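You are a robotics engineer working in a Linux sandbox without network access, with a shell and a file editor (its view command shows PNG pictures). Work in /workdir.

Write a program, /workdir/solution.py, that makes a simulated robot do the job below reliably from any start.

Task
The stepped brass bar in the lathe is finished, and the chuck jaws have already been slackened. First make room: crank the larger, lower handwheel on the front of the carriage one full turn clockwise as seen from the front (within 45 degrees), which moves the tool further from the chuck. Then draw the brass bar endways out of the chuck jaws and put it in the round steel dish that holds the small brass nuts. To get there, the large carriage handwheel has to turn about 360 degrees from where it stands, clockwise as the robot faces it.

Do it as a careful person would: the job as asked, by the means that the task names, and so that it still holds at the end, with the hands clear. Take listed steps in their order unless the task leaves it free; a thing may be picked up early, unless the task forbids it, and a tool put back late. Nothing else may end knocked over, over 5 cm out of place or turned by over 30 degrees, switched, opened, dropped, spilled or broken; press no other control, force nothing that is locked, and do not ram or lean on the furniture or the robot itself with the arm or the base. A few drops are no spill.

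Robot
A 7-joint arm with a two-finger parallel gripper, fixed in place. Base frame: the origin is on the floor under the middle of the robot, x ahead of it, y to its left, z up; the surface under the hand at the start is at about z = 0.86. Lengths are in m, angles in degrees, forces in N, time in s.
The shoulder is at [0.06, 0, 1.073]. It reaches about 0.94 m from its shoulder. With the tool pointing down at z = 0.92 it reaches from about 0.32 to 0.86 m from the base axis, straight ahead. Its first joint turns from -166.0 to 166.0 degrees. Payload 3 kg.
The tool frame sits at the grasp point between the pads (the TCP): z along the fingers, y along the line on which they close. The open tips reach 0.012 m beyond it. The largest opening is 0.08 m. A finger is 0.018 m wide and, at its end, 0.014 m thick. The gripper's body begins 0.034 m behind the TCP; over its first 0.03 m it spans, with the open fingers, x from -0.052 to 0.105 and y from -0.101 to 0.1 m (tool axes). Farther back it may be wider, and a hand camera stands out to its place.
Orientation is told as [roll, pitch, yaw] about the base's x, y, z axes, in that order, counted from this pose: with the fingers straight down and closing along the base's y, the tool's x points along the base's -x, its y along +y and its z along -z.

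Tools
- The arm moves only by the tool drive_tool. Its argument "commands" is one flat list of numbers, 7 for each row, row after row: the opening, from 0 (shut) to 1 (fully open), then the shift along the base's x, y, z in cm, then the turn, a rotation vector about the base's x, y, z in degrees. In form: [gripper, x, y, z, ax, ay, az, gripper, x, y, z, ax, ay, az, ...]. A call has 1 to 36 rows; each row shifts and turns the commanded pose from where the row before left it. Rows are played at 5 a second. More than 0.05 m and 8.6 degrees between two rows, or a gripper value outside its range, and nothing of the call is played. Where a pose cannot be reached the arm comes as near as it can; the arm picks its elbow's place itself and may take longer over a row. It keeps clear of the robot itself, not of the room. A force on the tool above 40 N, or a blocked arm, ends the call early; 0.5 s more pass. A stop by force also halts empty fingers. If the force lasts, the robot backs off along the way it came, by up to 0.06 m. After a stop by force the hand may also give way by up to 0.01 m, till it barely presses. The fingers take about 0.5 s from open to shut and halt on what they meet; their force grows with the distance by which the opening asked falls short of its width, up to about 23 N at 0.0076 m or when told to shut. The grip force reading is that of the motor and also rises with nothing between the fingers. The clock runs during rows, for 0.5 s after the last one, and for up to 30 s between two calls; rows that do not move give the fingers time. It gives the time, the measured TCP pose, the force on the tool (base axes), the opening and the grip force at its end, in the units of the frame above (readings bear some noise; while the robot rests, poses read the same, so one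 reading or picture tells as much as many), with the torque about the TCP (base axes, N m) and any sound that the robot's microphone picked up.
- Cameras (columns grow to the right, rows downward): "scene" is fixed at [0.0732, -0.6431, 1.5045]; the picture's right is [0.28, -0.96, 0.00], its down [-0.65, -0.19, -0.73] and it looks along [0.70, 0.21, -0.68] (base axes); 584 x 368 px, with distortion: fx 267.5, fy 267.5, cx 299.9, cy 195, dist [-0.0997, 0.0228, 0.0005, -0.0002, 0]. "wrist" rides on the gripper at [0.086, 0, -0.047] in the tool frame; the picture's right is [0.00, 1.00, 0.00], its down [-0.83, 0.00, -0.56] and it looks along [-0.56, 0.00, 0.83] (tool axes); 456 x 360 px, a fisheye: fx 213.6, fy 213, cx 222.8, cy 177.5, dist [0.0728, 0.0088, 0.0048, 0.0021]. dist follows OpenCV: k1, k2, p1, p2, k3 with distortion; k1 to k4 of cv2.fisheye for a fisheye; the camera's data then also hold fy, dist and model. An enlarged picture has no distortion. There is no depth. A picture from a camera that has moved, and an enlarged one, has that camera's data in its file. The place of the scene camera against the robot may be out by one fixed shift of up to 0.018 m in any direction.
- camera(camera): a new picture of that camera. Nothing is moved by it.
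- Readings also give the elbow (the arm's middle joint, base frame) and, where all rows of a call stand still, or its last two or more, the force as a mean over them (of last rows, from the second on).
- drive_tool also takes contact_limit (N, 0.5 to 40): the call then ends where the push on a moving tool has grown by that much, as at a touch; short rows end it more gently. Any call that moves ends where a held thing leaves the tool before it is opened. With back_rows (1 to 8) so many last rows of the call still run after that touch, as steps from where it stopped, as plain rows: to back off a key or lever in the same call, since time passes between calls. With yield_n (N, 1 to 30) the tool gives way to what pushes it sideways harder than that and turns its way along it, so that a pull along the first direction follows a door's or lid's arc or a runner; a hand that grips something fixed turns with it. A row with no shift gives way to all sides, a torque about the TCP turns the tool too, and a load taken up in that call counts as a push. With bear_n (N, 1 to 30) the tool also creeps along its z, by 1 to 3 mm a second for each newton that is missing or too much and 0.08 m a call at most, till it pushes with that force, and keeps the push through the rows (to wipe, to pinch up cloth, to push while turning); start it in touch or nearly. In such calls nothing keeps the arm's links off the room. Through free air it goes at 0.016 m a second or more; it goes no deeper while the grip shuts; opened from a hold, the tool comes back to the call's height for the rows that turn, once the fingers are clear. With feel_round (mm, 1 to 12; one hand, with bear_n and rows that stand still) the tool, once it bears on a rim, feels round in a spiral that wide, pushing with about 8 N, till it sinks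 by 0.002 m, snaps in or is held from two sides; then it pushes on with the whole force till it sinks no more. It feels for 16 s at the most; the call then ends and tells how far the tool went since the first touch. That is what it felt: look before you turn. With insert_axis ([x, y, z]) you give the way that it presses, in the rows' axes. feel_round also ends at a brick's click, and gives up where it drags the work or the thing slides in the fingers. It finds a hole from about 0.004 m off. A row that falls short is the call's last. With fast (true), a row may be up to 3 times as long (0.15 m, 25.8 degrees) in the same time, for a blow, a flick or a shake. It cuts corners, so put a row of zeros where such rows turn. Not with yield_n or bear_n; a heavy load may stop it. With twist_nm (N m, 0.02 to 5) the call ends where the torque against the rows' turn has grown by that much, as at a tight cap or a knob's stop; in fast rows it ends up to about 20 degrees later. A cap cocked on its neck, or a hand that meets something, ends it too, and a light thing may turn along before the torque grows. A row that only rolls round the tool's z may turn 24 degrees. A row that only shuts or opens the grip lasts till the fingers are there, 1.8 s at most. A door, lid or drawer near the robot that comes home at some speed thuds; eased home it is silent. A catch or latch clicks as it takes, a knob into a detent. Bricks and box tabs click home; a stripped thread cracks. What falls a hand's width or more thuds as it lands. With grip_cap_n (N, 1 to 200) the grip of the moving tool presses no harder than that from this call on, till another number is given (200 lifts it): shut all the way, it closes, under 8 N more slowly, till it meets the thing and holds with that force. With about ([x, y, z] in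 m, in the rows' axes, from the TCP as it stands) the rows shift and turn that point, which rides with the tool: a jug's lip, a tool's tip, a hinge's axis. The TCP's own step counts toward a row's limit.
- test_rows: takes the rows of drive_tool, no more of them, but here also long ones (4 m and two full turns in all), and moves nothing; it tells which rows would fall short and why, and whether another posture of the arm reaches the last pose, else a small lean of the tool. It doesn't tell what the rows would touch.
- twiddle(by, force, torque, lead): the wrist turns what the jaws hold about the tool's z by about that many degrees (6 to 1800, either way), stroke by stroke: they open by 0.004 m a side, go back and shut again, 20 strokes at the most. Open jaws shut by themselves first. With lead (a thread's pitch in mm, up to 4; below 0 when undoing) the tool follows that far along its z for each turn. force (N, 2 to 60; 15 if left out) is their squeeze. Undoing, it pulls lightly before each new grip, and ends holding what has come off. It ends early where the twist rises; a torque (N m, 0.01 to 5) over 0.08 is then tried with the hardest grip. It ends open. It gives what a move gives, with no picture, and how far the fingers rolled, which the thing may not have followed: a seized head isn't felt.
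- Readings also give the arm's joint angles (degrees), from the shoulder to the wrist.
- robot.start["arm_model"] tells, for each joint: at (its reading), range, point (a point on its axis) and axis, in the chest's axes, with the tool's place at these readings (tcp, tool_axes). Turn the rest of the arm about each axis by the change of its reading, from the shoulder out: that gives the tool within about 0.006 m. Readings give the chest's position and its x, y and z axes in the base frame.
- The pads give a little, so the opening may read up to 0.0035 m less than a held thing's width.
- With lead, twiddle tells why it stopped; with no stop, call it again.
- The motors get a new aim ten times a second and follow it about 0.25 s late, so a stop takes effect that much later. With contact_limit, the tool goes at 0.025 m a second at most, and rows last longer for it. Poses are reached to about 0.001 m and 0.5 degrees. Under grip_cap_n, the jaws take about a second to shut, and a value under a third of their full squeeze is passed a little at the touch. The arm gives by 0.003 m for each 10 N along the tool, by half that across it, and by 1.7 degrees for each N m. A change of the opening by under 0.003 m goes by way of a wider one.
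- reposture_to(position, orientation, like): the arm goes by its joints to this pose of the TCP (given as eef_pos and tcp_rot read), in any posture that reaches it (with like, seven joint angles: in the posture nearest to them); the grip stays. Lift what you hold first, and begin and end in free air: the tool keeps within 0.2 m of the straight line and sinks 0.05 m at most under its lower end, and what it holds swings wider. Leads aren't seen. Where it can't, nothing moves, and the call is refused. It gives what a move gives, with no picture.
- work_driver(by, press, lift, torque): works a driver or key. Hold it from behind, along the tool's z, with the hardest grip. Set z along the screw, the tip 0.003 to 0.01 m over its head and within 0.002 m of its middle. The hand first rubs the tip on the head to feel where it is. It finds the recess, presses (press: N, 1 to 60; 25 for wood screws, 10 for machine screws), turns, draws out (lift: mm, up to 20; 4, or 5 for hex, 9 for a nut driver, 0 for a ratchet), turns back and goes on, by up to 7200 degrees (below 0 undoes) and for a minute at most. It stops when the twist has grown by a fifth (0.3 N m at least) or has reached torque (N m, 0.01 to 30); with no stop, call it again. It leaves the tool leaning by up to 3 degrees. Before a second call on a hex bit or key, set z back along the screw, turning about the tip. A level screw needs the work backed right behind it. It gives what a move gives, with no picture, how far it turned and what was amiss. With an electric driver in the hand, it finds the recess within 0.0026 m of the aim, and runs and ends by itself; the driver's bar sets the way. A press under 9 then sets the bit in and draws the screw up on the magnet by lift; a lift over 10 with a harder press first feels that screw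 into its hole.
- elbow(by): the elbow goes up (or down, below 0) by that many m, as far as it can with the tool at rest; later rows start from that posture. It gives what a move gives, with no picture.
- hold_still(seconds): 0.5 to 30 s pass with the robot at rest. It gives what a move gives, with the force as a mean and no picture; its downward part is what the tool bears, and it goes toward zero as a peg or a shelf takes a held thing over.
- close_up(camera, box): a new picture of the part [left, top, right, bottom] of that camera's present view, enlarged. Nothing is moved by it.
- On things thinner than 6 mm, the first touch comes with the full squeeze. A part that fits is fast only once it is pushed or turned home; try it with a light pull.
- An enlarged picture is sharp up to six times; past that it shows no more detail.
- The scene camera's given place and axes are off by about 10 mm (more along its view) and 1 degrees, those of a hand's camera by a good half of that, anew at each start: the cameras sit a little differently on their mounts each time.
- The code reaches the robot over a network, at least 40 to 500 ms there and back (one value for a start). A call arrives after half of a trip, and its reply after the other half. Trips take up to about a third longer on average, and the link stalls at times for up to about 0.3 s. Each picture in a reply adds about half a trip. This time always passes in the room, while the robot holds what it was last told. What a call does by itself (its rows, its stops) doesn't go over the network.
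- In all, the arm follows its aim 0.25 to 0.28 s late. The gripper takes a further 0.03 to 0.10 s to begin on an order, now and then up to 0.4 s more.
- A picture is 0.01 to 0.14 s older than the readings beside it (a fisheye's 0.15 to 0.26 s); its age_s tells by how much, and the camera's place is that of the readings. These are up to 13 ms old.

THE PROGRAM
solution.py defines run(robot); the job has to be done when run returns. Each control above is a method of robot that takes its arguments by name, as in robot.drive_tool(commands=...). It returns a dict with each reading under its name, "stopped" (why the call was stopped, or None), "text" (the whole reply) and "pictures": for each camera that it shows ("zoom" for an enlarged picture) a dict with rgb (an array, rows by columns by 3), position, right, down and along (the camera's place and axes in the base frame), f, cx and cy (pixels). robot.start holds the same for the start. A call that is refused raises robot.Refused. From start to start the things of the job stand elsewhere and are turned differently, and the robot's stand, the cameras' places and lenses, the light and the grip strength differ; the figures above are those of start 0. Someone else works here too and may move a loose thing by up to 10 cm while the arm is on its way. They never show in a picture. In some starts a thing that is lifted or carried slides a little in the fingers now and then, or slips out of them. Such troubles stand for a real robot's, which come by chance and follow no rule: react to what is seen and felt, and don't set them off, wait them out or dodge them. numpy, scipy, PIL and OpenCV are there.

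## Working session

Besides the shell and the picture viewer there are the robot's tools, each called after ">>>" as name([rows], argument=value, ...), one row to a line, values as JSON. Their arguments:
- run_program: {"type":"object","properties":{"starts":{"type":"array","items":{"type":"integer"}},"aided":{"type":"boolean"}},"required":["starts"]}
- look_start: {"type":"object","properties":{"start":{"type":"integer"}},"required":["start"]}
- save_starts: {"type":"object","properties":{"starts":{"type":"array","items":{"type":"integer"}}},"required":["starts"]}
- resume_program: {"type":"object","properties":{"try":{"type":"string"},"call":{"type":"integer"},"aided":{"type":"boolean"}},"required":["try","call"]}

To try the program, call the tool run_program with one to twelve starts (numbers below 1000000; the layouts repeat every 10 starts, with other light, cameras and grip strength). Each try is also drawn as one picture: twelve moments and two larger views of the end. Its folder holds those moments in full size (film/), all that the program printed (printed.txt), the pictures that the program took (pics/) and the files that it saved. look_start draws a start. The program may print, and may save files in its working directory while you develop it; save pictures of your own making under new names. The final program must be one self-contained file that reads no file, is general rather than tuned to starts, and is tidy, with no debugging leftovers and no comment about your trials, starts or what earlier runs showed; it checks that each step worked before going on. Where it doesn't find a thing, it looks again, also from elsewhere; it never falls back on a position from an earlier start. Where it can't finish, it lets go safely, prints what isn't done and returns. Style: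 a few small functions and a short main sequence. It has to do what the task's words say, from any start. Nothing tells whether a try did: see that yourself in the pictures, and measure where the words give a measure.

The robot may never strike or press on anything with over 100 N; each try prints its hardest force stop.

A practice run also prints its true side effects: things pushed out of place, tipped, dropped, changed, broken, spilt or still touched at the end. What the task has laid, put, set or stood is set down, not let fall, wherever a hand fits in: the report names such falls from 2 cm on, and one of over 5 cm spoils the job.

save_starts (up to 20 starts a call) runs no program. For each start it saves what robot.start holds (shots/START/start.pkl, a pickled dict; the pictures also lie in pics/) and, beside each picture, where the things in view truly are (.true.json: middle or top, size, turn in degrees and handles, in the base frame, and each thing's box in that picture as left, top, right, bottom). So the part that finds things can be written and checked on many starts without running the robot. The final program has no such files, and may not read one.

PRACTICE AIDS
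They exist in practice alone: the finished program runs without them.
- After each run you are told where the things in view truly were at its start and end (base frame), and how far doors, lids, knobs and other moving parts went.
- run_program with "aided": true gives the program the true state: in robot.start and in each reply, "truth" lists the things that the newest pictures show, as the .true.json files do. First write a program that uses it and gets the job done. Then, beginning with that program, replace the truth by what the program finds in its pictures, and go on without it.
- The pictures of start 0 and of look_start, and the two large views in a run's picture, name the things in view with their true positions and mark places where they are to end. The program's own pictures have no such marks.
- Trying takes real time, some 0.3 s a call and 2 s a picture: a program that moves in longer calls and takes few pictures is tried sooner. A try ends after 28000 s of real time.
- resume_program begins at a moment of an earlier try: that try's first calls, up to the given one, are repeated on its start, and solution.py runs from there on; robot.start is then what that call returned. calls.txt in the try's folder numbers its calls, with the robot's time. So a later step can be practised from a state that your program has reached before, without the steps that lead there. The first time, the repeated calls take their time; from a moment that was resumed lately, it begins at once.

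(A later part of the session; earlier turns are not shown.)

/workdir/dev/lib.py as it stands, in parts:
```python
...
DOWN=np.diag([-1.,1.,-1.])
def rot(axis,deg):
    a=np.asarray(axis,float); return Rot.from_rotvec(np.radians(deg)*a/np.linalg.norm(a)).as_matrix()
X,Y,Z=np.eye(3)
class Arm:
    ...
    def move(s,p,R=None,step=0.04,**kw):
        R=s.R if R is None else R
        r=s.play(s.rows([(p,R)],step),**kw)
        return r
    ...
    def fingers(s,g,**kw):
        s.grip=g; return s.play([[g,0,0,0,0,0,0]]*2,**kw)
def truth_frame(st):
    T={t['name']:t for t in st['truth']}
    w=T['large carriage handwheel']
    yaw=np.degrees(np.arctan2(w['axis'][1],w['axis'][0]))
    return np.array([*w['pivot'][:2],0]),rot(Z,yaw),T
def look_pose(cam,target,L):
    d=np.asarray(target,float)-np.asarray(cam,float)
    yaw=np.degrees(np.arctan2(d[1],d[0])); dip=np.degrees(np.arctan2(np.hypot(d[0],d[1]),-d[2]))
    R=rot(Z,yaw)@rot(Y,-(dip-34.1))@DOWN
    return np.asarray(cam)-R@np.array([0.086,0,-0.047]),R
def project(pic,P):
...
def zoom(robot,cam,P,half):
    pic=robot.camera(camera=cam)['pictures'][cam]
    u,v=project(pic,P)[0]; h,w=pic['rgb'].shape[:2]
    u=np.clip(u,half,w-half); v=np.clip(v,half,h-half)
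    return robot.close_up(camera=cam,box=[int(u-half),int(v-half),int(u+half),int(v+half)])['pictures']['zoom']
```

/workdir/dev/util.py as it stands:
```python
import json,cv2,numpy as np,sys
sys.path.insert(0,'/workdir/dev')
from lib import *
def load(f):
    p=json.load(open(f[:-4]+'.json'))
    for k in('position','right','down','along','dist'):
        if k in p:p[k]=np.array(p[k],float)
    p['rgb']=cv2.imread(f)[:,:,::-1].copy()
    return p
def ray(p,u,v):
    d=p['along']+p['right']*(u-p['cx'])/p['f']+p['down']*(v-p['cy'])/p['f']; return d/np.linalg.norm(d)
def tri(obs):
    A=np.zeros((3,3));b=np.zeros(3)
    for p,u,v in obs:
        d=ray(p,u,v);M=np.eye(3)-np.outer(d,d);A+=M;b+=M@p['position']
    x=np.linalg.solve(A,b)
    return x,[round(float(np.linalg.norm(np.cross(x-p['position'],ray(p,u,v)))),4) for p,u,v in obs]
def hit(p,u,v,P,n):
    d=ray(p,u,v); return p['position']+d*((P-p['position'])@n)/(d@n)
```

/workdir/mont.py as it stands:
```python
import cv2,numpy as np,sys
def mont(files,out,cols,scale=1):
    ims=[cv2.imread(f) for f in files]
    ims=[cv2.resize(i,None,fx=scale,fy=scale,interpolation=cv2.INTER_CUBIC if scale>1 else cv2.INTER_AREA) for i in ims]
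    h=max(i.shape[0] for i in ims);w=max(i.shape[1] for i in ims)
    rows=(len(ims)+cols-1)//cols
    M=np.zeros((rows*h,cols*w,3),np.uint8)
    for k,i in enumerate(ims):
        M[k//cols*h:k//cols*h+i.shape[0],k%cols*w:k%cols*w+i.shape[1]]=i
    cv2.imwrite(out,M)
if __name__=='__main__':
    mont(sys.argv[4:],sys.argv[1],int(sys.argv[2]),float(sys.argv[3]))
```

>>> run_program(starts=[6])

```text
start 6: the program ran to its end; ended at 18 s after 22 calls; force stops 0; side effects: none; picture: runs/004_start6/film.png
truly, at the start (base frame, m): large carriage handwheel middle [0.666, -0.289, 0.92], turned to 1890.0 degrees (shut 0.0, open 360.0); stepped brass bar middle [0.81, -0.077, 1.051], turned 0.0 degrees; steel parts dish middle [0.385, 0.002, 0.881], turned -20.0 degrees; cross slide handwheel middle [0.632, -0.304, 0.998], turned to 0.0 degrees (shut 0.0, open 360.0); tool post lever middle [0.723, -0.28, 1.101], turned to 0.0 degrees (shut 0.0, open 90.0)
truly, at the end (base frame, m): large carriage handwheel middle [0.666, -0.289, 0.92], turned to 1890.0 degrees (shut 0.0, open 360.0); stepped brass bar middle [0.81, -0.077, 1.051], turned 0.0 degrees; steel parts dish middle [0.385, 0.002, 0.881], turned -20.0 degrees; cross slide handwheel middle [0.632, -0.304, 0.998], turned to 0.0 degrees (shut 0.0, open 360.0); tool post lever middle [0.723, -0.28, 1.101], turned to 0.0 degrees (shut 0.0, open 90.0); swarf-covered tool holder middle [0.76, -0.237, 1.073], turned -90.0 degrees; top slide middle [0.746, -0.298, 1.038], slid to -0.0 (shut -0.008, open 0.03); spare union nut middle [0.384, -0.024, 0.878], turned 72.0 degrees; spare union nut middle [0.409, -0.007, 0.878], turned -20.0 degrees; spare union nut middle [0.36,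 -0.005, 0.878], turned 49.0 degrees; cross slide middle [0.76, -0.306, 1.004], slid to 0.0 (shut -0.02, open 0.012); feed lever middle [0.669, -0.376, 0.93], turned to 0.0 degrees (shut 0.0, open 50.0); small top slide handwheel middle [0.746, -0.409, 1.033], turned to 0.0 degrees (shut 0.0, open 360.0)
truly, parts that move: large carriage handwheel turns from 0 (shut) to 360 (open) degrees: 1890 at the start, 1890 to 1890 on the way, 1890 at the end; cross slide handwheel turns from 0 (shut) to 360 (open) degrees: 0 at the start, 0 to 0 on the way, 0 at the end; tool post lever turns from 0 (shut) to 90 (open) degrees: 0 at the start, 0 to 0 on the way, 0 at the end; top slide slides from -8 (shut) to 30 (open) mm: -0 at the start, -0 to -0 on the way, -0 at the end; cross slide slides from -20 (shut) to 12 (open) mm: 0 at the start, 0 to 0 on the way, 0 at the end; feed lever turns from 0 (shut) to 50 (open) degrees: 0 at the start, 0 to 0 on the way, 0 at the end; small top slide handwheel turns from 0 (shut) to 360 (open) degrees: 0 at the start, 0 to 0 on the way, 0 at the end
[0.4001, -0.2205, 1.2505] [-27.6, -0.3, -0.3] 0.08
[0.4, -0.2205, 1.2505] [-27.6, -0.3, -0.3] 0.0118
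[0.4002, -0.2196, 1.2498] [0.1, 27.5, 89.3] 0.0118
[0.4002, -0.2196, 1.2498] [0.1, 27.5, 89.3] 0.0118
[0.4002, -0.2197, 1.2498] [0.1, 27.5, 89.3] 0.0801
```

```bash
cd /workdir; ls runs/004_start6; cat > dev/m2.py <<'E'
from util import *
import glob
out=pickle.load(open(glob.glob('/workdir/**/hand.pkl',recursive=True)[0],'rb'))
ims=[]
for i,(p,R,z) in enumerate(out):
    im=z['rgb'][:,:,::-1].copy()
    if i in(0,1,3,4,5):
        ax=0 if i<2 else 1
        # resample on the tool plane, 4 px per mm
        s=0.0004 if i in (0,3,5) else 0.0002
        u,v=np.meshgrid((np.arange(600)-300)*s,(np.arange(450)-380)*s)
        P=p+u[...,None]*R[:,ax]+v[...,None]*R[:,2]
        uv=project(z,P.reshape(-1,3)).reshape(450,600,2).astype(np.float32)
        im=cv2.remap(im,uv[...,0],uv[...,1],cv2.INTER_CUBIC)
        for k in range(-20,21):
            d=int(k*0.01/s)
            cv2.line(im,(300+d,0),(300+d,450),(0,200,0) if k else (0,0,255),1);cv2.line(im,(0,380+d),(600,380+d),(0,200,0) if k else (0,0,255),1)
    M=np.zeros((456,600,3),np.uint8);M[:im.shape[0],:im.shape[1]]=im
    if i!=3: ims.append(M)
cv2.imwrite('/workdir/pics/m1.png',np.vstack([np.hstack(ims[:3]),np.hstack(ims[3:])]))
E
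python dev/m2.py
```

```text
calls.txt
film
film.png
hand.pkl
pics
printed.txt
solution.py
```

View /workdir/pics/m1.png

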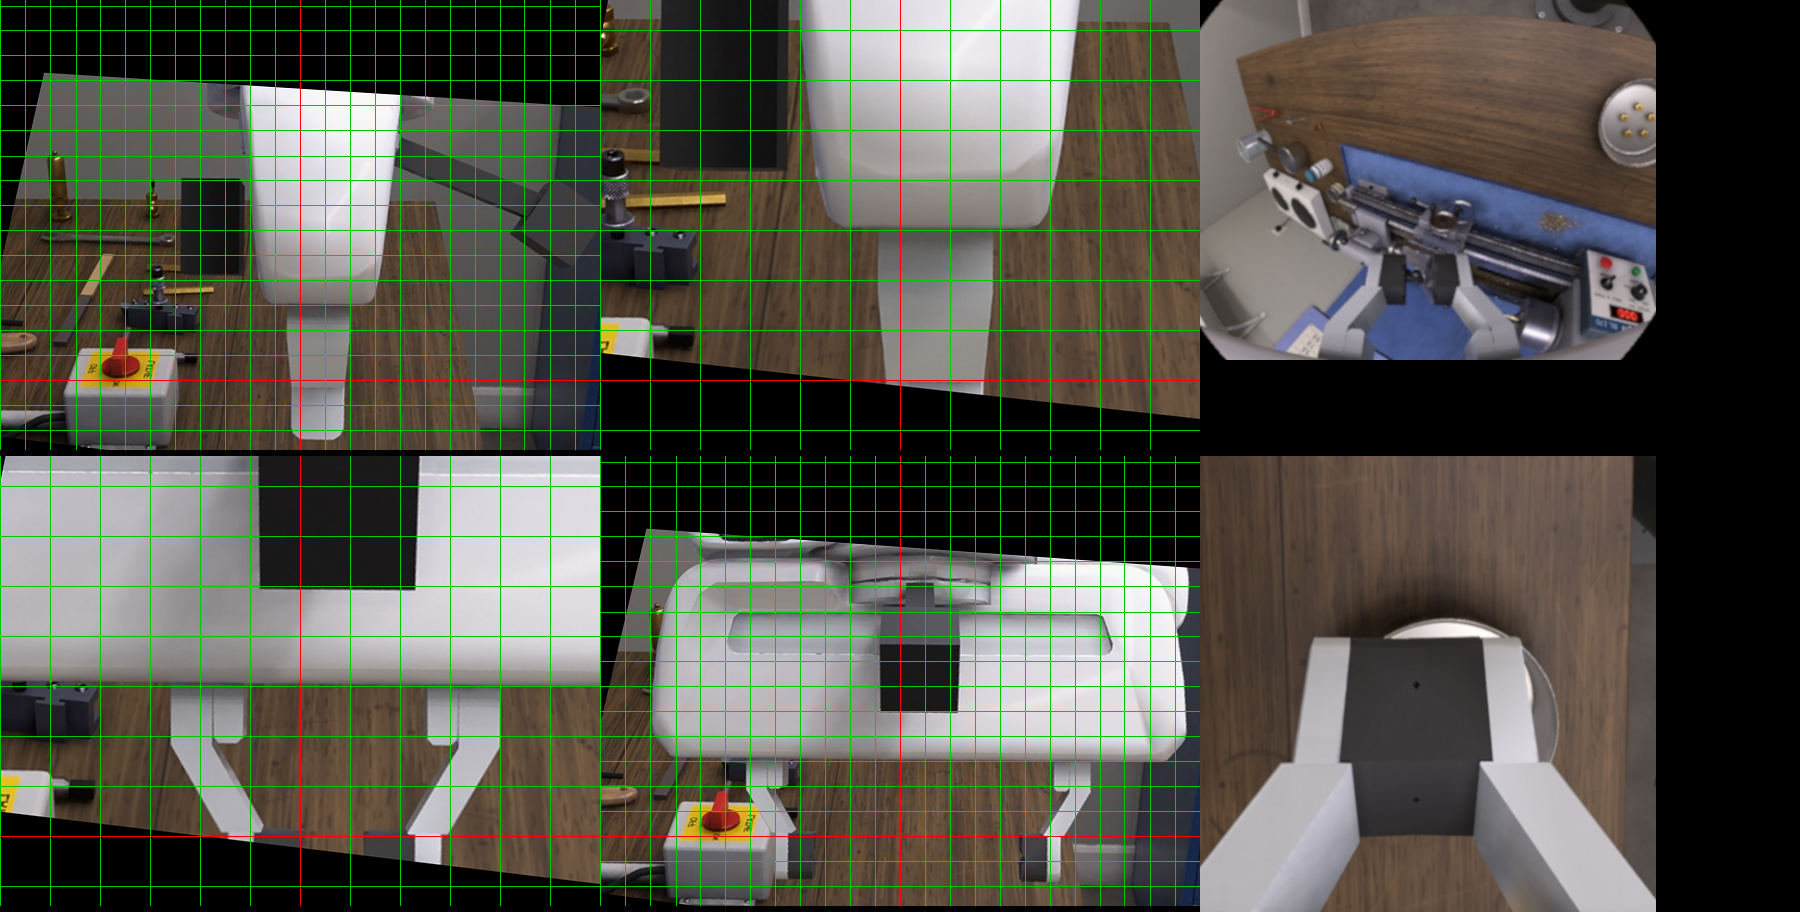

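```bash
cd /workdir
cat > dev/e4.py <<'E'
def run(robot):
    a=Arm(robot); O,L,T=truth_frame(robot.start); out=[]
    def P(x,y,z): return O+L@np.array([x,y,z])
    def keep(z): out.append((a.p,a.R,a.last['gripper_width'],z))
    def view(c,t,half,roll=0):
        p,R=look_pose(P(*c),P(*t),L)
        if roll:
            R2=rot(P(*t)-P(*c),roll)@R; p=P(*c)-R2@np.array([0.086,0,-0.047]); R=R2
        a.move(p,R); a.move(p,R); print(c,np.round(a.p-p,4),a.q); keep(zoom(robot,'wrist',P(*t),half))
    view((-0.25,0.1,1.25),(-0.1,0.1,0.86),130)
    for g in(1,0.5,0):
        a.fingers(g); a.fingers(g); keep(robot.close_up(camera='wrist',box=[93,190,353,330])['pictures']['zoom'])
    a.fingers(1)
    view((-0.25,0.1,1.2),(-0.1,0.1,0.86),130,60)
    view((-0.2,0.1,1.2),(-0.1,0.1,0.86),130,-60)
    view((-0.3,0.1,1.1),(-0.03,0.05,0.9),110)
    view((-0.25,0.2,1.05),(-0.03,0.0,0.92),90)
    view((-0.15,0.22,1.0),(-0.04,0.0,0.92),90)
    view((-0.25,0.0,1.05),(-0.03,-0.02,0.94),90)
    view((-0.22,-0.15,1.05),(-0.03,-0.03,0.94),90)
    view((-0.15,0.0,1.25),(0.05,0.05,1.03),90)
    view((-0.15,0.2,1.25),(0.1,0.16,1.05),110)
    view((-0.15,0.2,1.13),(0.1,0.16,1.05),110)
    view((0.03,0.16,1.3),(0.1,0.16,1.05),110)
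    view((0.05,0.25,1.3),(0.1,0.12,1.05),110,20)
    view((-0.3,0.32,1.15),(-0.188,0.321,0.88),70)
    view((-0.3,0.15,1.05),(-0.188,0.321,0.88),70)
    pickle.dump(out,open('geo.pkl','wb'))
E
cat dev/lib.py dev/e4.py > solution.py
```

```text
(no output)
```

>>> run_program(starts=[3], aided=true)

```text
start 3: the program ran to its end; ended at 75 s after 70 calls; force stops 0; side effects: none; picture: runs/005_start3/film.png
truly, at the start (base frame, m): large carriage handwheel middle [0.616, -0.289, 0.92], turned to 1890.0 degrees (shut 0.0, open 360.0); stepped brass bar middle [0.76, -0.077, 1.051], turned 0.0 degrees; steel parts dish middle [0.448, 0.032, 0.881], turned -24.0 degrees; black rubber mat middle [0.766, 0.101, 1.127], turned -90.0 degrees; speed dial middle [0.623, 0.142, 0.987], turned to 40.0 degrees (shut -120.0, open 120.0); direction switch middle [0.622, 0.065, 0.985], turned to 45.0 degrees (shut -45.0, open 45.0); lathe chuck middle [0.759, -0.038, 1.052], turned to -0.0 degrees (shut 0.0, open 360.0); red stop button middle [0.623, 0.068, 0.932], slid to -0.0 (shut 0.0, open 0.005); green start button middle [0.624, 0.148, 0.932], slid to -0.0 (shut 0.0, open 0.005); chuck jaw middle [0.738, -0.075, 1.045], slid to 0.0008 (shut -0.001, open 0.009); chuck jaw middle [0.765, -0.075, 1.075], slid to 0.0008 (shut -0.001, open 0.009); belt door middle [0.764, 0.241, 1.015], turned to 0.0 degrees (shut 0.0, open 88.0); spare union nut middle [0.435, 0.054, 0.878], turned 22.0 degrees; spare union nut middle [0.472, 0.021, 0.878], turned -24.0 degrees; spare union nut middle [0.423, 0.026, 0.878], turned 45.0 degrees; spare union nut middle [0.446, 0.006, 0.878], turned 68.0 degrees
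truly, at the end (base frame, m): large carriage handwheel middle [0.616, -0.289, 0.92], turned to 1890.0 degrees (shut 0.0, open 360.0); stepped brass bar middle [0.76, -0.077, 1.051], turned 0.0 degrees; steel parts dish middle [0.448, 0.032, 0.881], turned -24.0 degrees; spare union nut middle [0.446, 0.006, 0.878], turned 68.0 degrees; spare union nut middle [0.423, 0.026, 0.878], turned 45.0 degrees; spare union nut middle [0.472, 0.021, 0.878], turned -24.0 degrees; spare union nut middle [0.435, 0.054, 0.878], turned 22.0 degrees; spare union nut middle [0.465, 0.051, 0.878], turned -1.0 degrees; direction switch middle [0.622, 0.065, 0.985], turned to 45.0 degrees (shut -45.0, open 45.0); red stop button middle [0.623, 0.068, 0.932], slid to -0.0 (shut 0.0, open 0.005); speed dial middle [0.623, 0.142, 0.987], turned to 40.0 degrees (shut -120.0, open 120.0); cross slide handwheel middle [0.582, -0.304, 0.998], turned to 0.0 degrees (shut 0.0, open 360.0); green start button middle [0.624, 0.148, 0.932], slid to -0.0 (shut 0.0, open 0.005); chuck jaw middle [0.738, -0.075, 1.045], slid to 0.0008 (shut -0.001, open 0.009); swarf-covered tool holder middle [0.71, -0.237, 1.073], turned -90.0 degrees; tool post lever middle [0.673, -0.28, 1.101], turned to 0.0 degrees (shut 0.0, open 90.0)
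truly, parts that move: large carriage handwheel turns from 0 (shut) to 360 (open) degrees: 1890 at the start, 1890 to 1890 on the way, 1890 at the end; speed dial turns from -120 (shut) to 120 (open) degrees: 40 at the start, 40 to 40 on the way, 40 at the end; direction switch turns from -45 (shut) to 45 (open) degrees: 45 at the start, 45 to 45 on the way, 45 at the end; lathe chuck turns from 0 (shut) to 360 (open) degrees: -0 at the start, -0 to -0 on the way, -0 at the end; red stop button slides from 0 (shut) to 5 (open) mm: -0 at the start, -0 to -0 on the way, -0 at the end; green start button slides from 0 (shut) to 5 (open) mm: -0 at the start, -0 to -0 on the way, -0 at the end; chuck jaw slides from -1 (shut) to 9 (open) mm: 0.8 at the start, 0.8 to 0.8 on the way, 0.8 at the end; belt door turns from 0 (shut) to 88 (open) degrees: 0 at the start, 0 to 0 on the way, 0 at the end
(-0.25, 0.1, 1.25) [ 0.     -0.      0.0011] [-3.2, -14.4, -17.5, 114.8, -8.7, 91.3, -18.9]
(-0.25, 0.1, 1.2) [ 0.0007 -0.      0.0004] [-12.4, -12.6, -26.8, 122.7, 19.7, 83.9, 11.1]
(-0.2, 0.1, 1.2) [-0.0003  0.0003  0.0005] [2.7, -21.5, -10.5, 135.6, -35.6, 68.2, -48.7]
(-0.3, 0.1, 1.1) [ 0.0004  0.0003 -0.0006] [-6.0, -34.1, -24.6, 153.0, -11.5, 40.4, -11.1]
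(-0.25, 0.2, 1.05) [-0.0003 -0.0001  0.0003] [-27.6, -31.3, 6.9, 162.0, -23.2, 20.5, 41.4]
(-0.15, 0.22, 1.0) [-0.0008 -0.0004  0.0006] [-55.9, -15.4, 40.3, 148.0, -46.6, 24.8, 88.7]
(-0.25, 0.0, 1.05) [ 0.     -0.0007 -0.0005] [3.0, -16.0, -39.7, 144.7, 12.1, 23.2, -42.6]
(-0.22, -0.15, 1.05) [-0.0005 -0.0004  0.0006] [13.4, 13.5, -66.1, 115.8, 47.6, 64.7, -108.1]
(-0.15, 0.0, 1.25) [ 0.0007  0.0004 -0.0003] [30.4, -1.8, -58.7, 100.0, 4.8, 74.3, -43.5]
(-0.15, 0.2, 1.25) [ 0.0012 -0.0004 -0.0005] [29.5, -19.7, -35.3, 117.1, -13.9, 62.2, 7.7]
(-0.15, 0.2, 1.13) [-0.0002  0.0002  0.0001] [21.2, -23.6, -33.4, 142.3, -26.9, 21.2, 16.9]
(0.03, 0.16, 1.3) [-0.0189  0.003  -0.0103] [-1.8, 50.2, -35.7, 20.4, 25.3, 123.1, -15.1]
(0.05, 0.25, 1.3) [-0.0002 -0.0005  0.0007] [32.9, 21.6, -59.5, 77.1, 28.8, 86.2, 61.7]
(-0.3, 0.32, 1.15) [-0.0002  0.     -0.    ] [51.9, -37.9, -40.7, 141.5, -19.7, 81.6, 24.3]
(-0.3, 0.15, 1.05) [ 0.0004 -0.0008 -0.0009] [43.0, -70.5, -59.5, 159.9, -46.3, 68.0, -33.3]
```

```bash
cd /workdir; cat > dev/ba.py <<'E'
from util import *
from scipy.optimize import least_squares
np.set_printoptions(precision=4,suppress=True,linewidth=150)
def corrected(z,R,x):
    z=dict(z);Q=R@Rot.from_rotvec(x[3:6]).as_matrix()@R.T
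    z['position']=z['position']+R@x[:3]
    for k in('right','down','along'):z[k]=Q@z[k]
    return z
def calib(out,verbose=True):
    sift=cv2.SIFT_create(contrastThreshold=0.01)
    F=[]
    for p,R,w,z in out:
        g=cv2.cvtColor(z['rgb'],cv2.COLOR_RGB2GRAY);k,d=sift.detectAndCompute(g,None)
        uv=np.array([a.pt for a in k]);r=z['along']+np.outer((uv[:,0]-z['cx'])/z['f'],z['right'])+np.outer((uv[:,1]-z['cy'])/z['f'],z['down'])
        F.append((r/np.linalg.norm(r,axis=1)[:,None]@R,d))
    M=[]
    for i in range(len(out)):
        for j in range(i):
            if np.linalg.norm(out[i][3]['position']-out[j][3]['position'])<0.02:continue
            m=[a for a,b in cv2.BFMatcher().knnMatch(F[i][1],F[j][1],2) if a.distance<0.7*b.distance]
            if len(m)>12:M.append((i,j,F[i][0][[a.queryIdx for a in m]],F[j][0][[a.trainIdx for a in m]]))
    def res(x):
        Q=Rot.from_rotvec(x[3:6]).as_matrix();o=[]
        for i,j,a,b in M:
            Ri,Rj=out[i][1],out[j][1]
            t=out[i][3]['position']+Ri@x[:3]-out[j][3]['position']-Rj@x[:3]
            a=a@Q.T@Ri.T;b=b@Q.T@Rj.T
            o.append(np.einsum('ij,ij->i',np.cross(t,a),b)/np.sqrt((np.cross(t,a)**2).sum(1)+(np.cross(t,b)**2).sum(1)))
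        return np.concatenate(o)
    x=np.zeros(6)
    for s in(0.02,0.005,0.001):
        r=least_squares(res,x,loss='cauchy',f_scale=s,x_scale=0.01);x=r.x
    if verbose:print(len(M),len(r.fun),np.median(abs(r.fun)),x[:3],np.degrees(x[3:]))
    return x
if __name__=='__main__':
    out=pickle.load(open('/workdir/runs/005_start3/geo.pkl','rb'))
    x=calib([o for i,o in enumerate(out) if i not in(1,2,3)])
    calib([out[i] for i in (0,4,5,6)])
    calib([out[i] for i in (6,7,8,9,10)])
    calib([out[i] for i in (11,12,13,14,15)])
    pickle.dump([(p,R,w,corrected(z,R,x)) for p,R,w,z in out],open('/workdir/dev/geo_c.pkl','wb'))
    for i,o in enumerate(out):cv2.imwrite(f'/tmp/g{i}.png',o[3]['rgb'][:,:,::-1])
E
python dev/ba.py; python mont.py pics/m1.png 4 1 /tmp/g{1,6,8,10,12,14,16,17}.png
```

```text
39 1555 0.0008861786975489711 [ 0.0051  0.0033 -0.0072] [ 0.4636  0.26   -0.0592]
6 776 0.00073289014760461 [ 0.0044  0.0035 -0.0064] [ 0.5099  0.2795 -0.1071]
7 197 0.0007236261392729827 [ 0.0061  0.0014 -0.0078] [ 0.0719  0.1694 -0.0726]
8 275 0.0008048826795330074 [ 0.0052  0.0033 -0.0072] [ 0.4704  0.2121 -0.0453]
```

View /workdir/pics/m1.png

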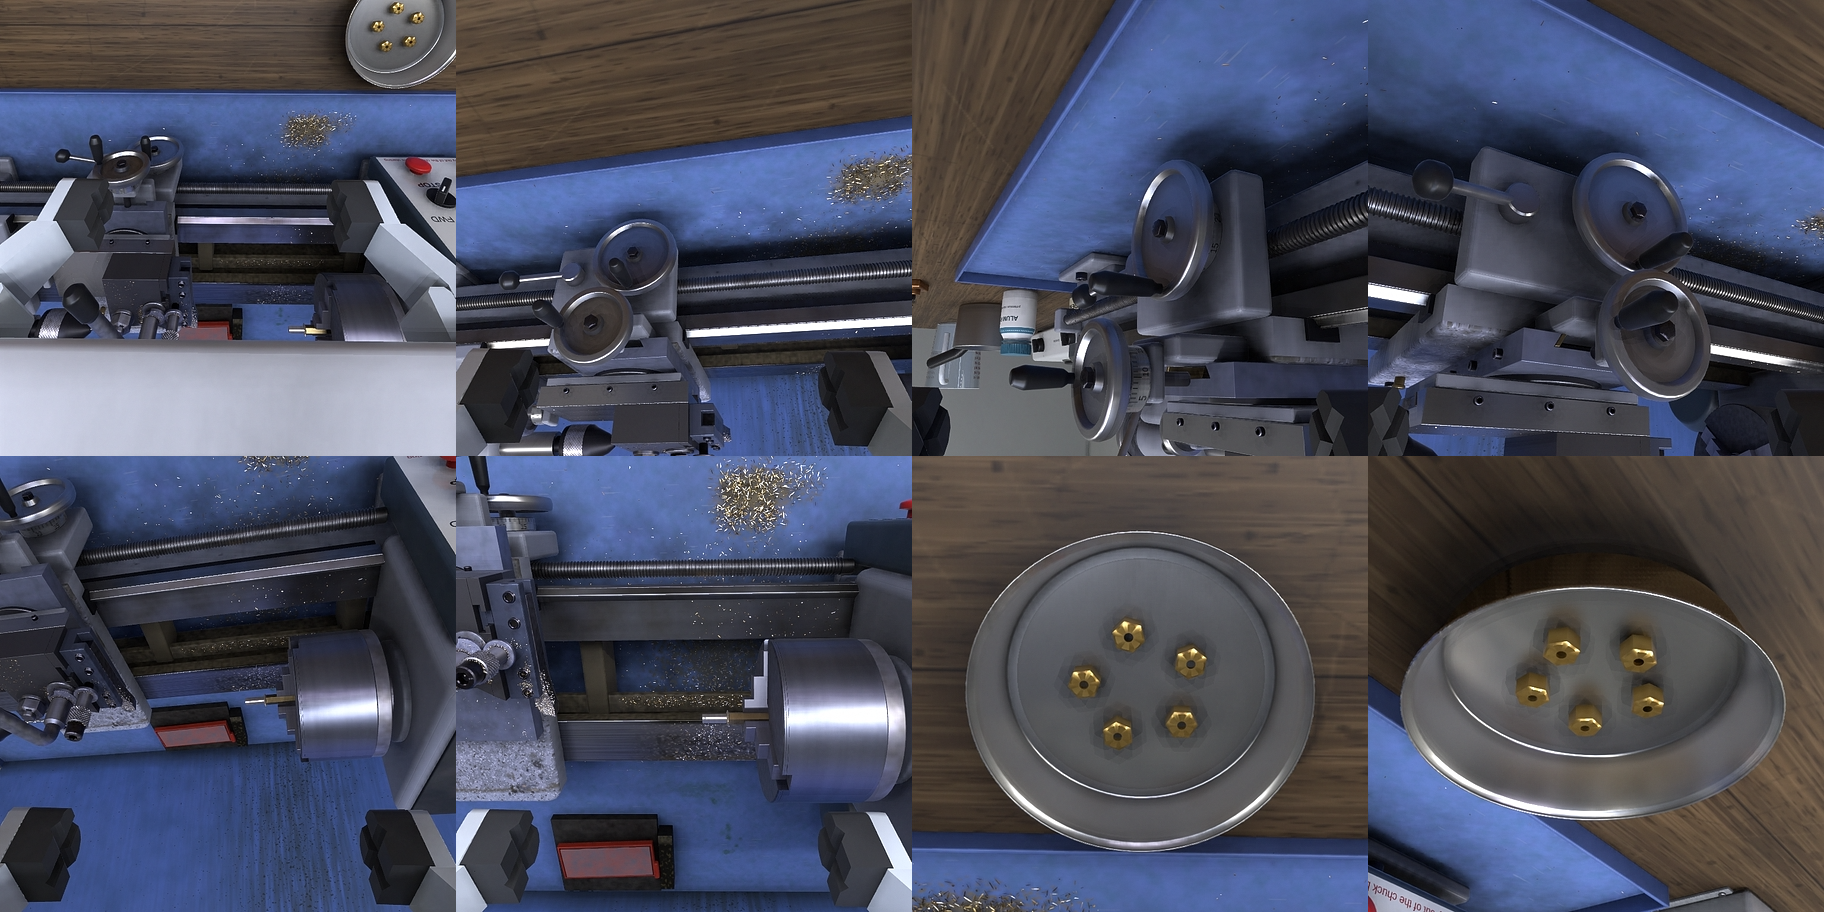

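```bash
cd /workdir; cat > dev/m3.py <<'E'
from util import *
np.set_printoptions(precision=4,suppress=True,linewidth=150)
G=pickle.load(open('/workdir/dev/geo_c.pkl','rb'));P=[g[3] for g in G]
O=np.array([0.636,-0.289,0])
def t(n,*o):
    x,e=tri([(P[k],u,v) for k,u,v in o]);print(n,x-O,e);return x
t('nut',(6,181,248),(8,247,229),(10,271,211))
t('tip',(6,158,267),(8,178,283),(10,316,241))
t('snut',(6,135,323),(8,175,377),(10,296,335))
t('stip',(6,84,307),(8,98,377),(10,301,300))
t('ball',(6,54,280),(10,65,180),(1,62,156))
t('bartip',(12,245,246),(14,246,264),(1,288,329))
t('knurl top',(12,74,277),(14,12,214))
t('tool tip',(12,133,247),(14,95,256))
t('holder screw',(12,102,200),(14,53,141))
for n,a,b in[('n1',(216,181),(194,193)),('n2',(280,208),(163,236)),('n3',(270,268),(217,272))]:
    print(hit(P[16],*a,Z*0.883,Z))
b=hit(P[6],228,146,Z*0.86,Z);print('lip',b-O, hit(P[6],228,156,b,X)-O, hit(P[1],228,90,b,X)-O, hit(P[1],228,96,b,X)-O)
print('dish',[np.linalg.norm((hit(P[16],u,v,Z*z,Z)-[0.448,0.032,0])[:2]) for u,v,z in[(54,235,.902),(402,235,.902),(228,75,.902),(228,394,.902),(96,215,.874),(363,215,.874),(106,215,.874),(353,215,.874),(228,340,.874),(228,92,.874)]])
print('headstock',hit(P[14],456,130,Z*1.1,Z)-O, hit(P[12],381,200,O+[0.124,0,1.052],P[12]['along'])-O,hit(P[14],448,250,O+[0.124,0,1.052],Z)-O)
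# finger overlay
ims=[]
for i in(1,3):
    p,R,w,z=G[i];im=cv2.resize(z['rgb'][:,:,::-1],None,fx=3,fy=3,interpolation=cv2.INTER_CUBIC);print(w,z['f'])
    for s in(-1,1):
        for x in(-.009,.009):
            for y in(0,.014):
                for zz in(-.008,.012):
                    u,v=project(z,p+R@[x,s*(w/2+y),zz])[0]*3+1;cv2.circle(im,(int(u),int(v)),2,(0,0,255) if x>0 else(0,255,0),-1)
    ims.append(im[500:900])
cv2.imwrite('/workdir/pics/m1.png',np.vstack(ims))
E
python dev/m3.py
```

```text
nut [-0.0279  0.0031  0.9158] [0.0031, 0.0021, 0.0017]
tip [-0.0654  0.0001  0.9522] [0.0022, 0.0014, 0.001]
snut [-0.0612 -0.012   0.9977] [0.0002, 0.0011, 0.0012]
stip [-0.0938 -0.0356  0.9969] [0.0016, 0.0011, 0.0011]
ball [-0.0283 -0.1157  0.936 ] [0.0005, 0.0002, 0.0006]
bartip [0.1262 0.1727 1.0474] [0.0005, 0.0002, 0.0003]
knurl top [0.0649 0.0524 1.1078] [0.0001, 0.0001]
tool tip [0.1227 0.0635 1.0403] [0.001, 0.001]
holder screw [0.037  0.067  1.0611] [0.0081, 0.0081]
[0.4222 0.0272 0.883 ]
[0.4343 0.0559 0.883 ]
[0.4641 0.0526 0.883 ]
lip [-0.0944  0.0608  0.86  ] [-0.0944  0.061   0.8722] [-0.0944  0.102   0.8637] [-0.0944  0.1022  0.8862]
dish [np.float64(0.07305752358760838), np.float64(0.07514027456743089), np.float64(0.07473458436979004), np.float64(0.07286349802373832), np.float64(0.06087602228675925), np.float64(0.06366662333914525), np.float64(0.05625584745869271), np.float64(0.05906175842837015), np.float64(0.06073770626489363), np.float64(0.06319026782537823)]
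headstock [0.0271 0.2727 1.1   ] [0.1337 0.3045 1.0011] [0.114  0.3104 1.052 ]
0.0797 289.6
0.0 289.6
```

View /workdir/pics/m1.png

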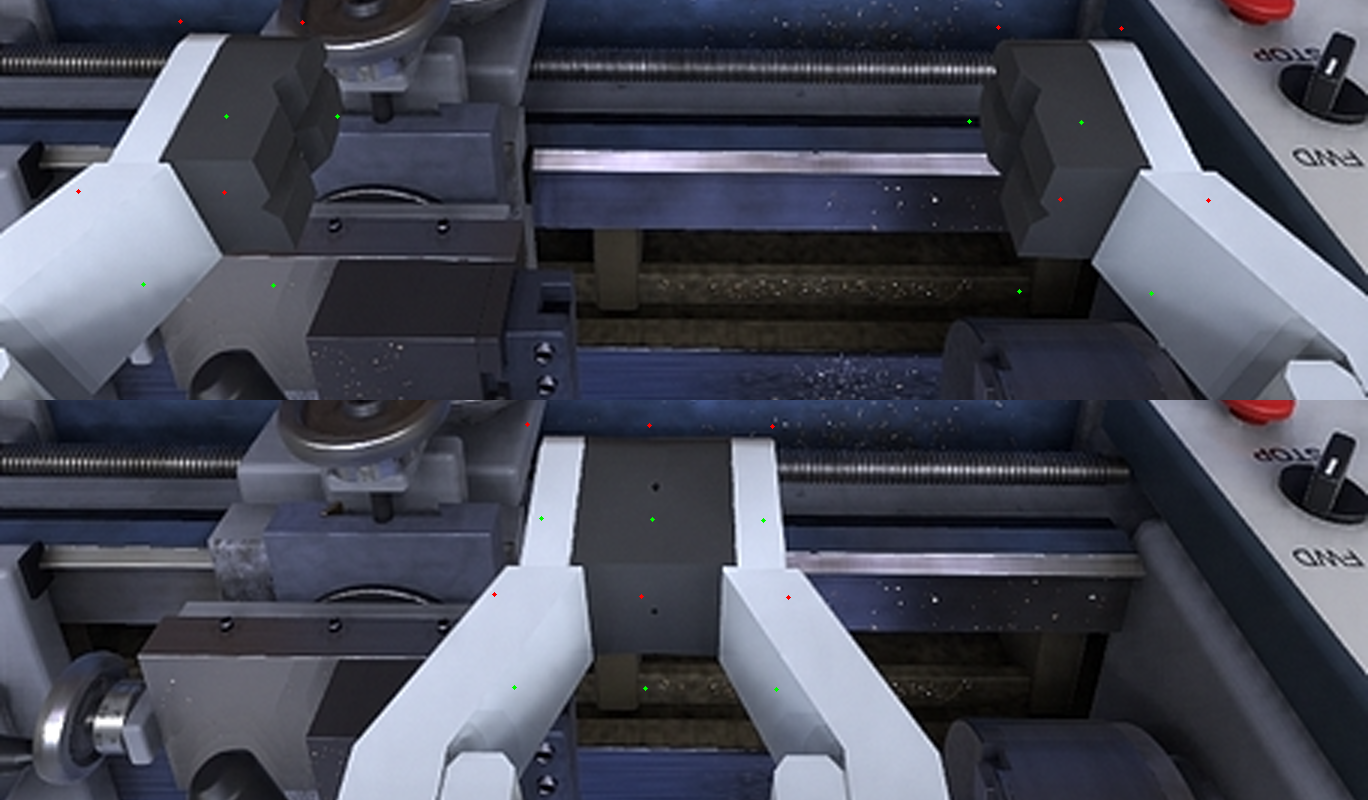

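```bash
cd /workdir; cat > dev/clear.py <<'E'
import sys;sys.path.insert(0,'/workdir/dev')
from lib import *
np.set_printoptions(precision=4,suppress=True,linewidth=150)
def prism(poly,y0,y1,s=0.004):
    pts=[];poly=np.array(poly)
    ys=np.linspace(y0,y1,max(2,int(abs(y1-y0)/s)+1))
    for a,b in zip(poly,np.roll(poly,-1,0)):
        for t in np.linspace(0,1,max(1,int(np.linalg.norm(b-a)/s)),endpoint=False):
            q=a+t*(b-a);pts+=[[q[0],y,q[1]] for y in ys]
    return np.array(pts)
BODY=np.vstack([prism([(-.018,-.035),(.018,-.035),(.021,-.045),(.029,-.12),(-.029,-.12),(-.021,-.045)],-.092,.092,.006),prism([(-.016,-.045),(.016,-.045),(.025,-.11),(-.025,-.11)],-.102,.102,.0203)])
BOX=prism([(-.054,-.047),(-.029,-.047),(-.029,-.086),(-.054,-.086)],-.014,.014)
CAM=np.vstack([prism([(.076,-.062),(.1,-.049),(.117,-.071),(.095,-.085)],-.014,.014),prism([(.03,-.09),(.08,-.069),(.085,-.081),(.03,-.103)],-.008,.008)])
WR=np.array([[.05*np.cos(a),.05*np.sin(a),z] for a in np.arange(0,6.28,.4) for z in(-.125,-.16,-.2,-.25)])
def finger(w,s):
    pts=[]
    for z,y0,y1,x in[(.012,0,.014,.008),(.008,0,.014,.009),(.002,0,.014,.009),(-.006,0,.014,.009),(-.013,.012,.019,.01),(-.02,.016,.023,.0105),(-.026,.012,.027,.0105),(-.035,.012,.027,.0105)]:
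        pts+=[[xx,s*(w/2+y),z] for xx in np.linspace(-x,x,5) for y in np.linspace(y0,y1,4)]
    return np.array(pts)
def parts(w): return dict(body=BODY,box=BOX,cam=CAM,wrist=WR,fp=finger(w,1),fm=finger(w,-1))
def sbox(P,lo,hi):
    d=np.maximum(np.array(lo)-P,P-np.array(hi));return np.linalg.norm(np.maximum(d,0),axis=1)+np.minimum(d.max(1),0)
def scyl(P,ax,c,r,a,b):
    o=[i for i in range(3) if i!=ax]
    d=np.stack([np.hypot(P[:,o[0]]-c[0],P[:,o[1]]-c[1])-r,np.maximum(a-P[:,ax],P[:,ax]-b)],1)
    return np.linalg.norm(np.maximum(d,0),axis=1)+np.minimum(d.max(1),0)
def env(P,shift=0):
    Q=P+[0,shift,0]
    return dict(table=P[:,2]-np.where(P[:,0]>-.096,.863,.86),lip=sbox(P,(-.096,-.5,.86),(-.091,.55,.874)),
     wheel=np.minimum(scyl(Q,0,(0,.918),.04,-.023,0),scyl(Q,0,(0,.918),.006,-.028,0)),
     small=np.minimum(np.minimum(scyl(Q,0,(-.013,.998),.03,-.056,-.044),scyl(Q,0,(-.013,.998),.006,-.062,0)),scyl(Q,0,(-.013,.998),.021,-.044,0)),
     shandle=scyl(Q,0,(-.037,.998),.0065,-.094,-.05),feed=np.minimum(np.linalg.norm(Q-[-.028,-.115,.936],axis=1)-.011,sbox(Q,(-.022,-.11,.915),(0,-.055,.935))),
     apron=sbox(Q,(-.002,-.09,.885),(.3,.04,1.02)),top=np.minimum(sbox(Q,(.015,-.13,1),(.13,.075,1.075)),sbox(Q,(.05,-.01,1),(.1,.062,1.112))),
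     lever=sbox(Q,(-.025,-.025,1.095),(.08,.03,1.122)),bed=sbox(P,(.02,-.5,.86),(.2,.3,.98)),
     chuck=np.minimum(scyl(P,1,(.124,1.052),.051,.215,.31),scyl(P,1,(.124,1.052),.035,.206,.31)),head=sbox(P,(-.02,.30,.86),(.23,.55,1.13)))
def clearance(p,R,w,shift=0,detail=False):
    best=[]
    pr=parts(w);P=np.vstack(list(pr.values()))@R.T+p;names=np.concatenate([[k]*len(v) for k,v in pr.items()])
    for k,d in env(P,shift).items():
        i=d.argmin();best.append((round(float(d[i])*1000,1) if detail else d[i],k,str(names[i])))
    best.sort()
    return best[:3] if detail else best[0][0]
def ori(t,phi=0,psi=0,flip=True):
    return rot(Z,psi)@rot(X,phi)@rot(Y,-(90-t))@(rot(Z,180) if flip else np.eye(3))@DOWN
def handle(th): return np.array([-.055,-.034*np.sin(np.radians(th)),.918+.034*np.cos(np.radians(th))])
if __name__=='__main__':
    from scipy.optimize import differential_evolution as de
    for mode in('grip','push'):
      for th in (range(0,360,30) if mode=='grip' else range(120,260,20)):
        for flip in(True,):
            w=.012 if mode=='grip' else .08
            def pose(v):
                R=ori(v[0],v[1],v[2],flip);y=0 if mode=='grip' else .034*(1 if flip else -1)
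                return handle(th)-R@[v[3],y,v[4]],R
            r=de(lambda v:-clearance(*pose(v),w),[(0,70),(-30,30),(-1,1) if mode=='grip' else(-25,25),(-.004,.004),(0,.006)],popsize=6,maxiter=25,seed=1,polish=False)
            print(mode,th,flip,r.x,clearance(*pose(r.x),w,detail=True))
E
time python dev/clear.py
```

```text
grip 0 True [ 1.3034 15.7088  0.2226  0.004   0.0051] [(13.3, 'small', 'fp'), (23.1, 'lip', 'box'), (24.9, 'wheel', 'fp')]
grip 30 True [ 1.3579 -4.727  -0.2481  0.004   0.0057] [(16.1, 'small', 'fp'), (20.5, 'lip', 'box'), (23.1, 'wheel', 'fm')]
grip 60 True [11.6526 -5.5889  0.9085 -0.0008  0.0059] [(23.6, 'wheel', 'fm'), (23.7, 'shandle', 'cam'), (23.9, 'small', 'fm')]
grip 90 True [24.4601 18.5827  0.6998 -0.004   0.0059] [(18.7, 'lip', 'body'), (18.7, 'shandle', 'cam'), (21.6, 'wheel', 'fm')]
grip 120 True [41.7432 20.4593 -0.5634 -0.0036  0.006 ] [(10.4, 'lip', 'body'), (10.4, 'small', 'cam'), (10.5, 'shandle', 'cam')]
grip 150 True [50.6671 20.4392  0.8865 -0.0032  0.0003] [(3.6, 'apron', 'cam'), (3.6, 'lip', 'body'), (3.9, 'small', 'cam')]
grip 180 True [ 49.2009 -15.3136  -0.6003  -0.0026   0.0047] [(4.6, 'shandle', 'body'), (4.6, 'small', 'cam'), (4.9, 'lip', 'body')]
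grip 210 True [ 42.4266 -13.0673  -0.5465  -0.0035   0.0058] [(10.1, 'lip', 'body'), (10.2, 'small', 'cam'), (10.5, 'shandle', 'body')]
grip 240 True [ 33.2406 -10.0188  -0.6355  -0.001    0.0058] [(18.9, 'small', 'cam'), (18.9, 'wheel', 'fp'), (19.1, 'lip', 'body')]
grip 270 True [16.8462 -9.6157 -0.9186 -0.0031  0.006 ] [(22.4, 'shandle', 'body'), (22.4, 'wheel', 'fp'), (22.8, 'table', 'box')]
grip 300 True [16.5486 -0.0659 -0.83    0.0031  0.0059] [(24.3, 'wheel', 'fp'), (25.1, 'shandle', 'body'), (28.5, 'small', 'fp')]
grip 330 True [ 7.1423 22.5126 -0.0994  0.004   0.0059] [(22.9, 'lip', 'body'), (22.9, 'small', 'fp'), (22.9, 'wheel', 'fp')]
push 120 True [24.8737 -3.64   22.2036 -0.0038  0.0058] [(14.7, 'table', 'box'), (15.0, 'shandle', 'cam'), (15.0, 'small', 'cam')]
push 140 True [26.6456 -1.2988 24.7901 -0.0039  0.0054] [(9.6, 'table', 'box'), (9.8, 'lip', 'fm'), (9.9, 'small', 'cam')]
push 160 True [48.4052 -6.1336 12.7743 -0.0031  0.0057] [(5.6, 'small', 'cam'), (5.7, 'shandle', 'body'), (5.7, 'table', 'fm')]
push 180 True [35.7963 -2.992   9.6595 -0.0039  0.0055] [(9.3, 'table', 'fm'), (9.4, 'small', 'cam'), (11.2, 'lip', 'fm')]
push 200 True [38.5704 -0.244   2.5671 -0.0038  0.0058] [(15.5, 'small', 'cam'), (15.5, 'table', 'fm'), (18.9, 'wheel', 'fp')]
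push 220 True [ 36.8047   0.3156 -12.0831  -0.0036   0.0059] [(21.7, 'lip', 'box'), (21.7, 'table', 'fp'), (21.7, 'wheel', 'fp')]
push 240 True [ 40.6739   0.4801 -16.6937   0.0027   0.0059] [(25.7, 'table', 'fp'), (26.0, 'apron', 'cam'), (26.0, 'wheel', 'fp')]
real	2m14.123s
user	2m13.657s
sys	0m0.080s
```

```bash
cd /workdir
cat > dev/c2.py <<'E'
from clear import *
import clear
from scipy.optimize import minimize
def pose(th,t,phi,psi,w,x=-.004,z=.005):
    R=ori(t,phi,psi); return handle(th)-R@[x,(w-.012)/2,z],R
if __name__=='__main__':
  for w in(.012,.08):
    for th in (range(100,150,10) if w<.02 else range(120,230,15)):
        res=[]
        for v0 in([25,-3,25],[40,-5,5],[25,0,40]) if w>.02 else([22,-5,0],[35,18,0],[22,-5,-15]):
            r=minimize(lambda v:-clearance(*pose(th,v[0],v[1],np.clip(v[2],-20,40),w),w),v0,method='Nelder-Mead',options=dict(maxfev=120,initial_simplex=np.vstack([v0,v0+4*np.eye(3)])))
            res.append((r.fun,np.round(r.x)))
        res.sort(key=lambda a:a[0])
        print(w,th,[(round(-1000*f,1),list(map(int,x))) for f,x in res],clearance(*pose(th,res[0][1][0],res[0][1][1],np.clip(res[0][1][2],-20,40),w),w,detail=True))
E
time python dev/c2.py
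```

```text
0.012 100 [(np.float64(18.1), [30, 19, 9]), (np.float64(17.6), [22, -23, 13]), (np.float64(17.5), [22, -24, 15])] [(17.5, 'shandle', 'body'), (17.9, 'lip', 'body'), (18.2, 'feed', 'fp')]
0.012 110 [(np.float64(15.1), [23, -22, 14]), (np.float64(13.3), [37, 20, 2]), (np.float64(12.0), [19, -13, -6])] [(14.5, 'table', 'body'), (15.2, 'small', 'cam'), (15.8, 'shandle', 'cam')]
0.012 120 [(np.float64(14.0), [36, 23, 18]), (np.float64(13.1), [24, -20, 16]), (np.float64(9.9), [20, -11, -5])] [(13.0, 'lip', 'body'), (13.3, 'table', 'body'), (14.6, 'shandle', 'body')]
0.012 130 [(np.float64(10.9), [27, -19, 27]), (np.float64(10.4), [41, 24, 16]), (np.float64(7.3), [22, -7, -7])] [(10.5, 'small', 'cam'), (11.6, 'shandle', 'cam'), (11.6, 'table', 'body')]
0.012 140 [(np.float64(6.7), [46, 23, 9]), (np.float64(5.1), [24, -9, 3]), (np.float64(5.0), [23, -5, -5])] [(6.1, 'lip', 'body'), (6.4, 'small', 'cam'), (7.1, 'shandle', 'body')]
0.08 120 [(np.float64(14.5), [25, -3, 23]), (np.float64(14.4), [25, -4, 23]), (np.float64(-3.9), [37, -5, 0])] [(13.8, 'small', 'cam'), (14.0, 'shandle', 'cam'), (14.3, 'wheel', 'fp')]
0.08 135 [(np.float64(11.1), [26, -1, 33]), (np.float64(11.0), [27, -1, 34]), (np.float64(3.7), [43, -13, 11])] [(9.9, 'shandle', 'cam'), (11.0, 'small', 'cam'), (11.0, 'table', 'box')]
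0.08 150 [(np.float64(8.8), [28, 0, 42]), (np.float64(8.5), [28, 1, 40]), (np.float64(4.2), [40, -9, 12])] [(8.4, 'lip', 'fm'), (8.8, 'table', 'box'), (9.3, 'small', 'cam')]
0.08 165 [(np.float64(7.2), [29, 2, 42]), (np.float64(6.6), [28, 3, 39]), (np.float64(6.1), [37, -6, 13])] [(6.8, 'small', 'cam'), (7.3, 'table', 'box'), (7.7, 'lip', 'fm')]
0.08 180 [(np.float64(9.3), [39, -3, 7]), (np.float64(6.0), [29, 2, 37]), (np.float64(5.7), [30, -1, 21])] [(8.9, 'table', 'fm'), (9.7, 'small', 'cam'), (13.7, 'lip', 'fm')]
0.08 195 [(np.float64(13.6), [39, -1, 13]), (np.float64(13.6), [38, -1, 4]), (np.float64(8.3), [30, 3, 41])] [(13.1, 'table', 'fm'), (13.3, 'lip', 'fm'), (14.3, 'small', 'cam')]
0.08 210 [(np.float64(18.2), [36, 0, 3]), (np.float64(18.2), [36, 0, -4]), (np.float64(18.2), [36, 0, 0])] [(18.2, 'table', 'fp'), (18.3, 'wheel', 'fp'), (20.0, 'small', 'cam')]
0.08 225 [(np.float64(21.2), [39, 1, -16]), (np.float64(21.0), [34, 2, -12]), (np.float64(18.3), [31, 5, 4])] [(20.9, 'lip', 'box'), (21.2, 'wheel', 'fp'), (22.2, 'small', 'cam')]
real	0m51.962s
user	0m49.966s
sys	0m0.245s
```

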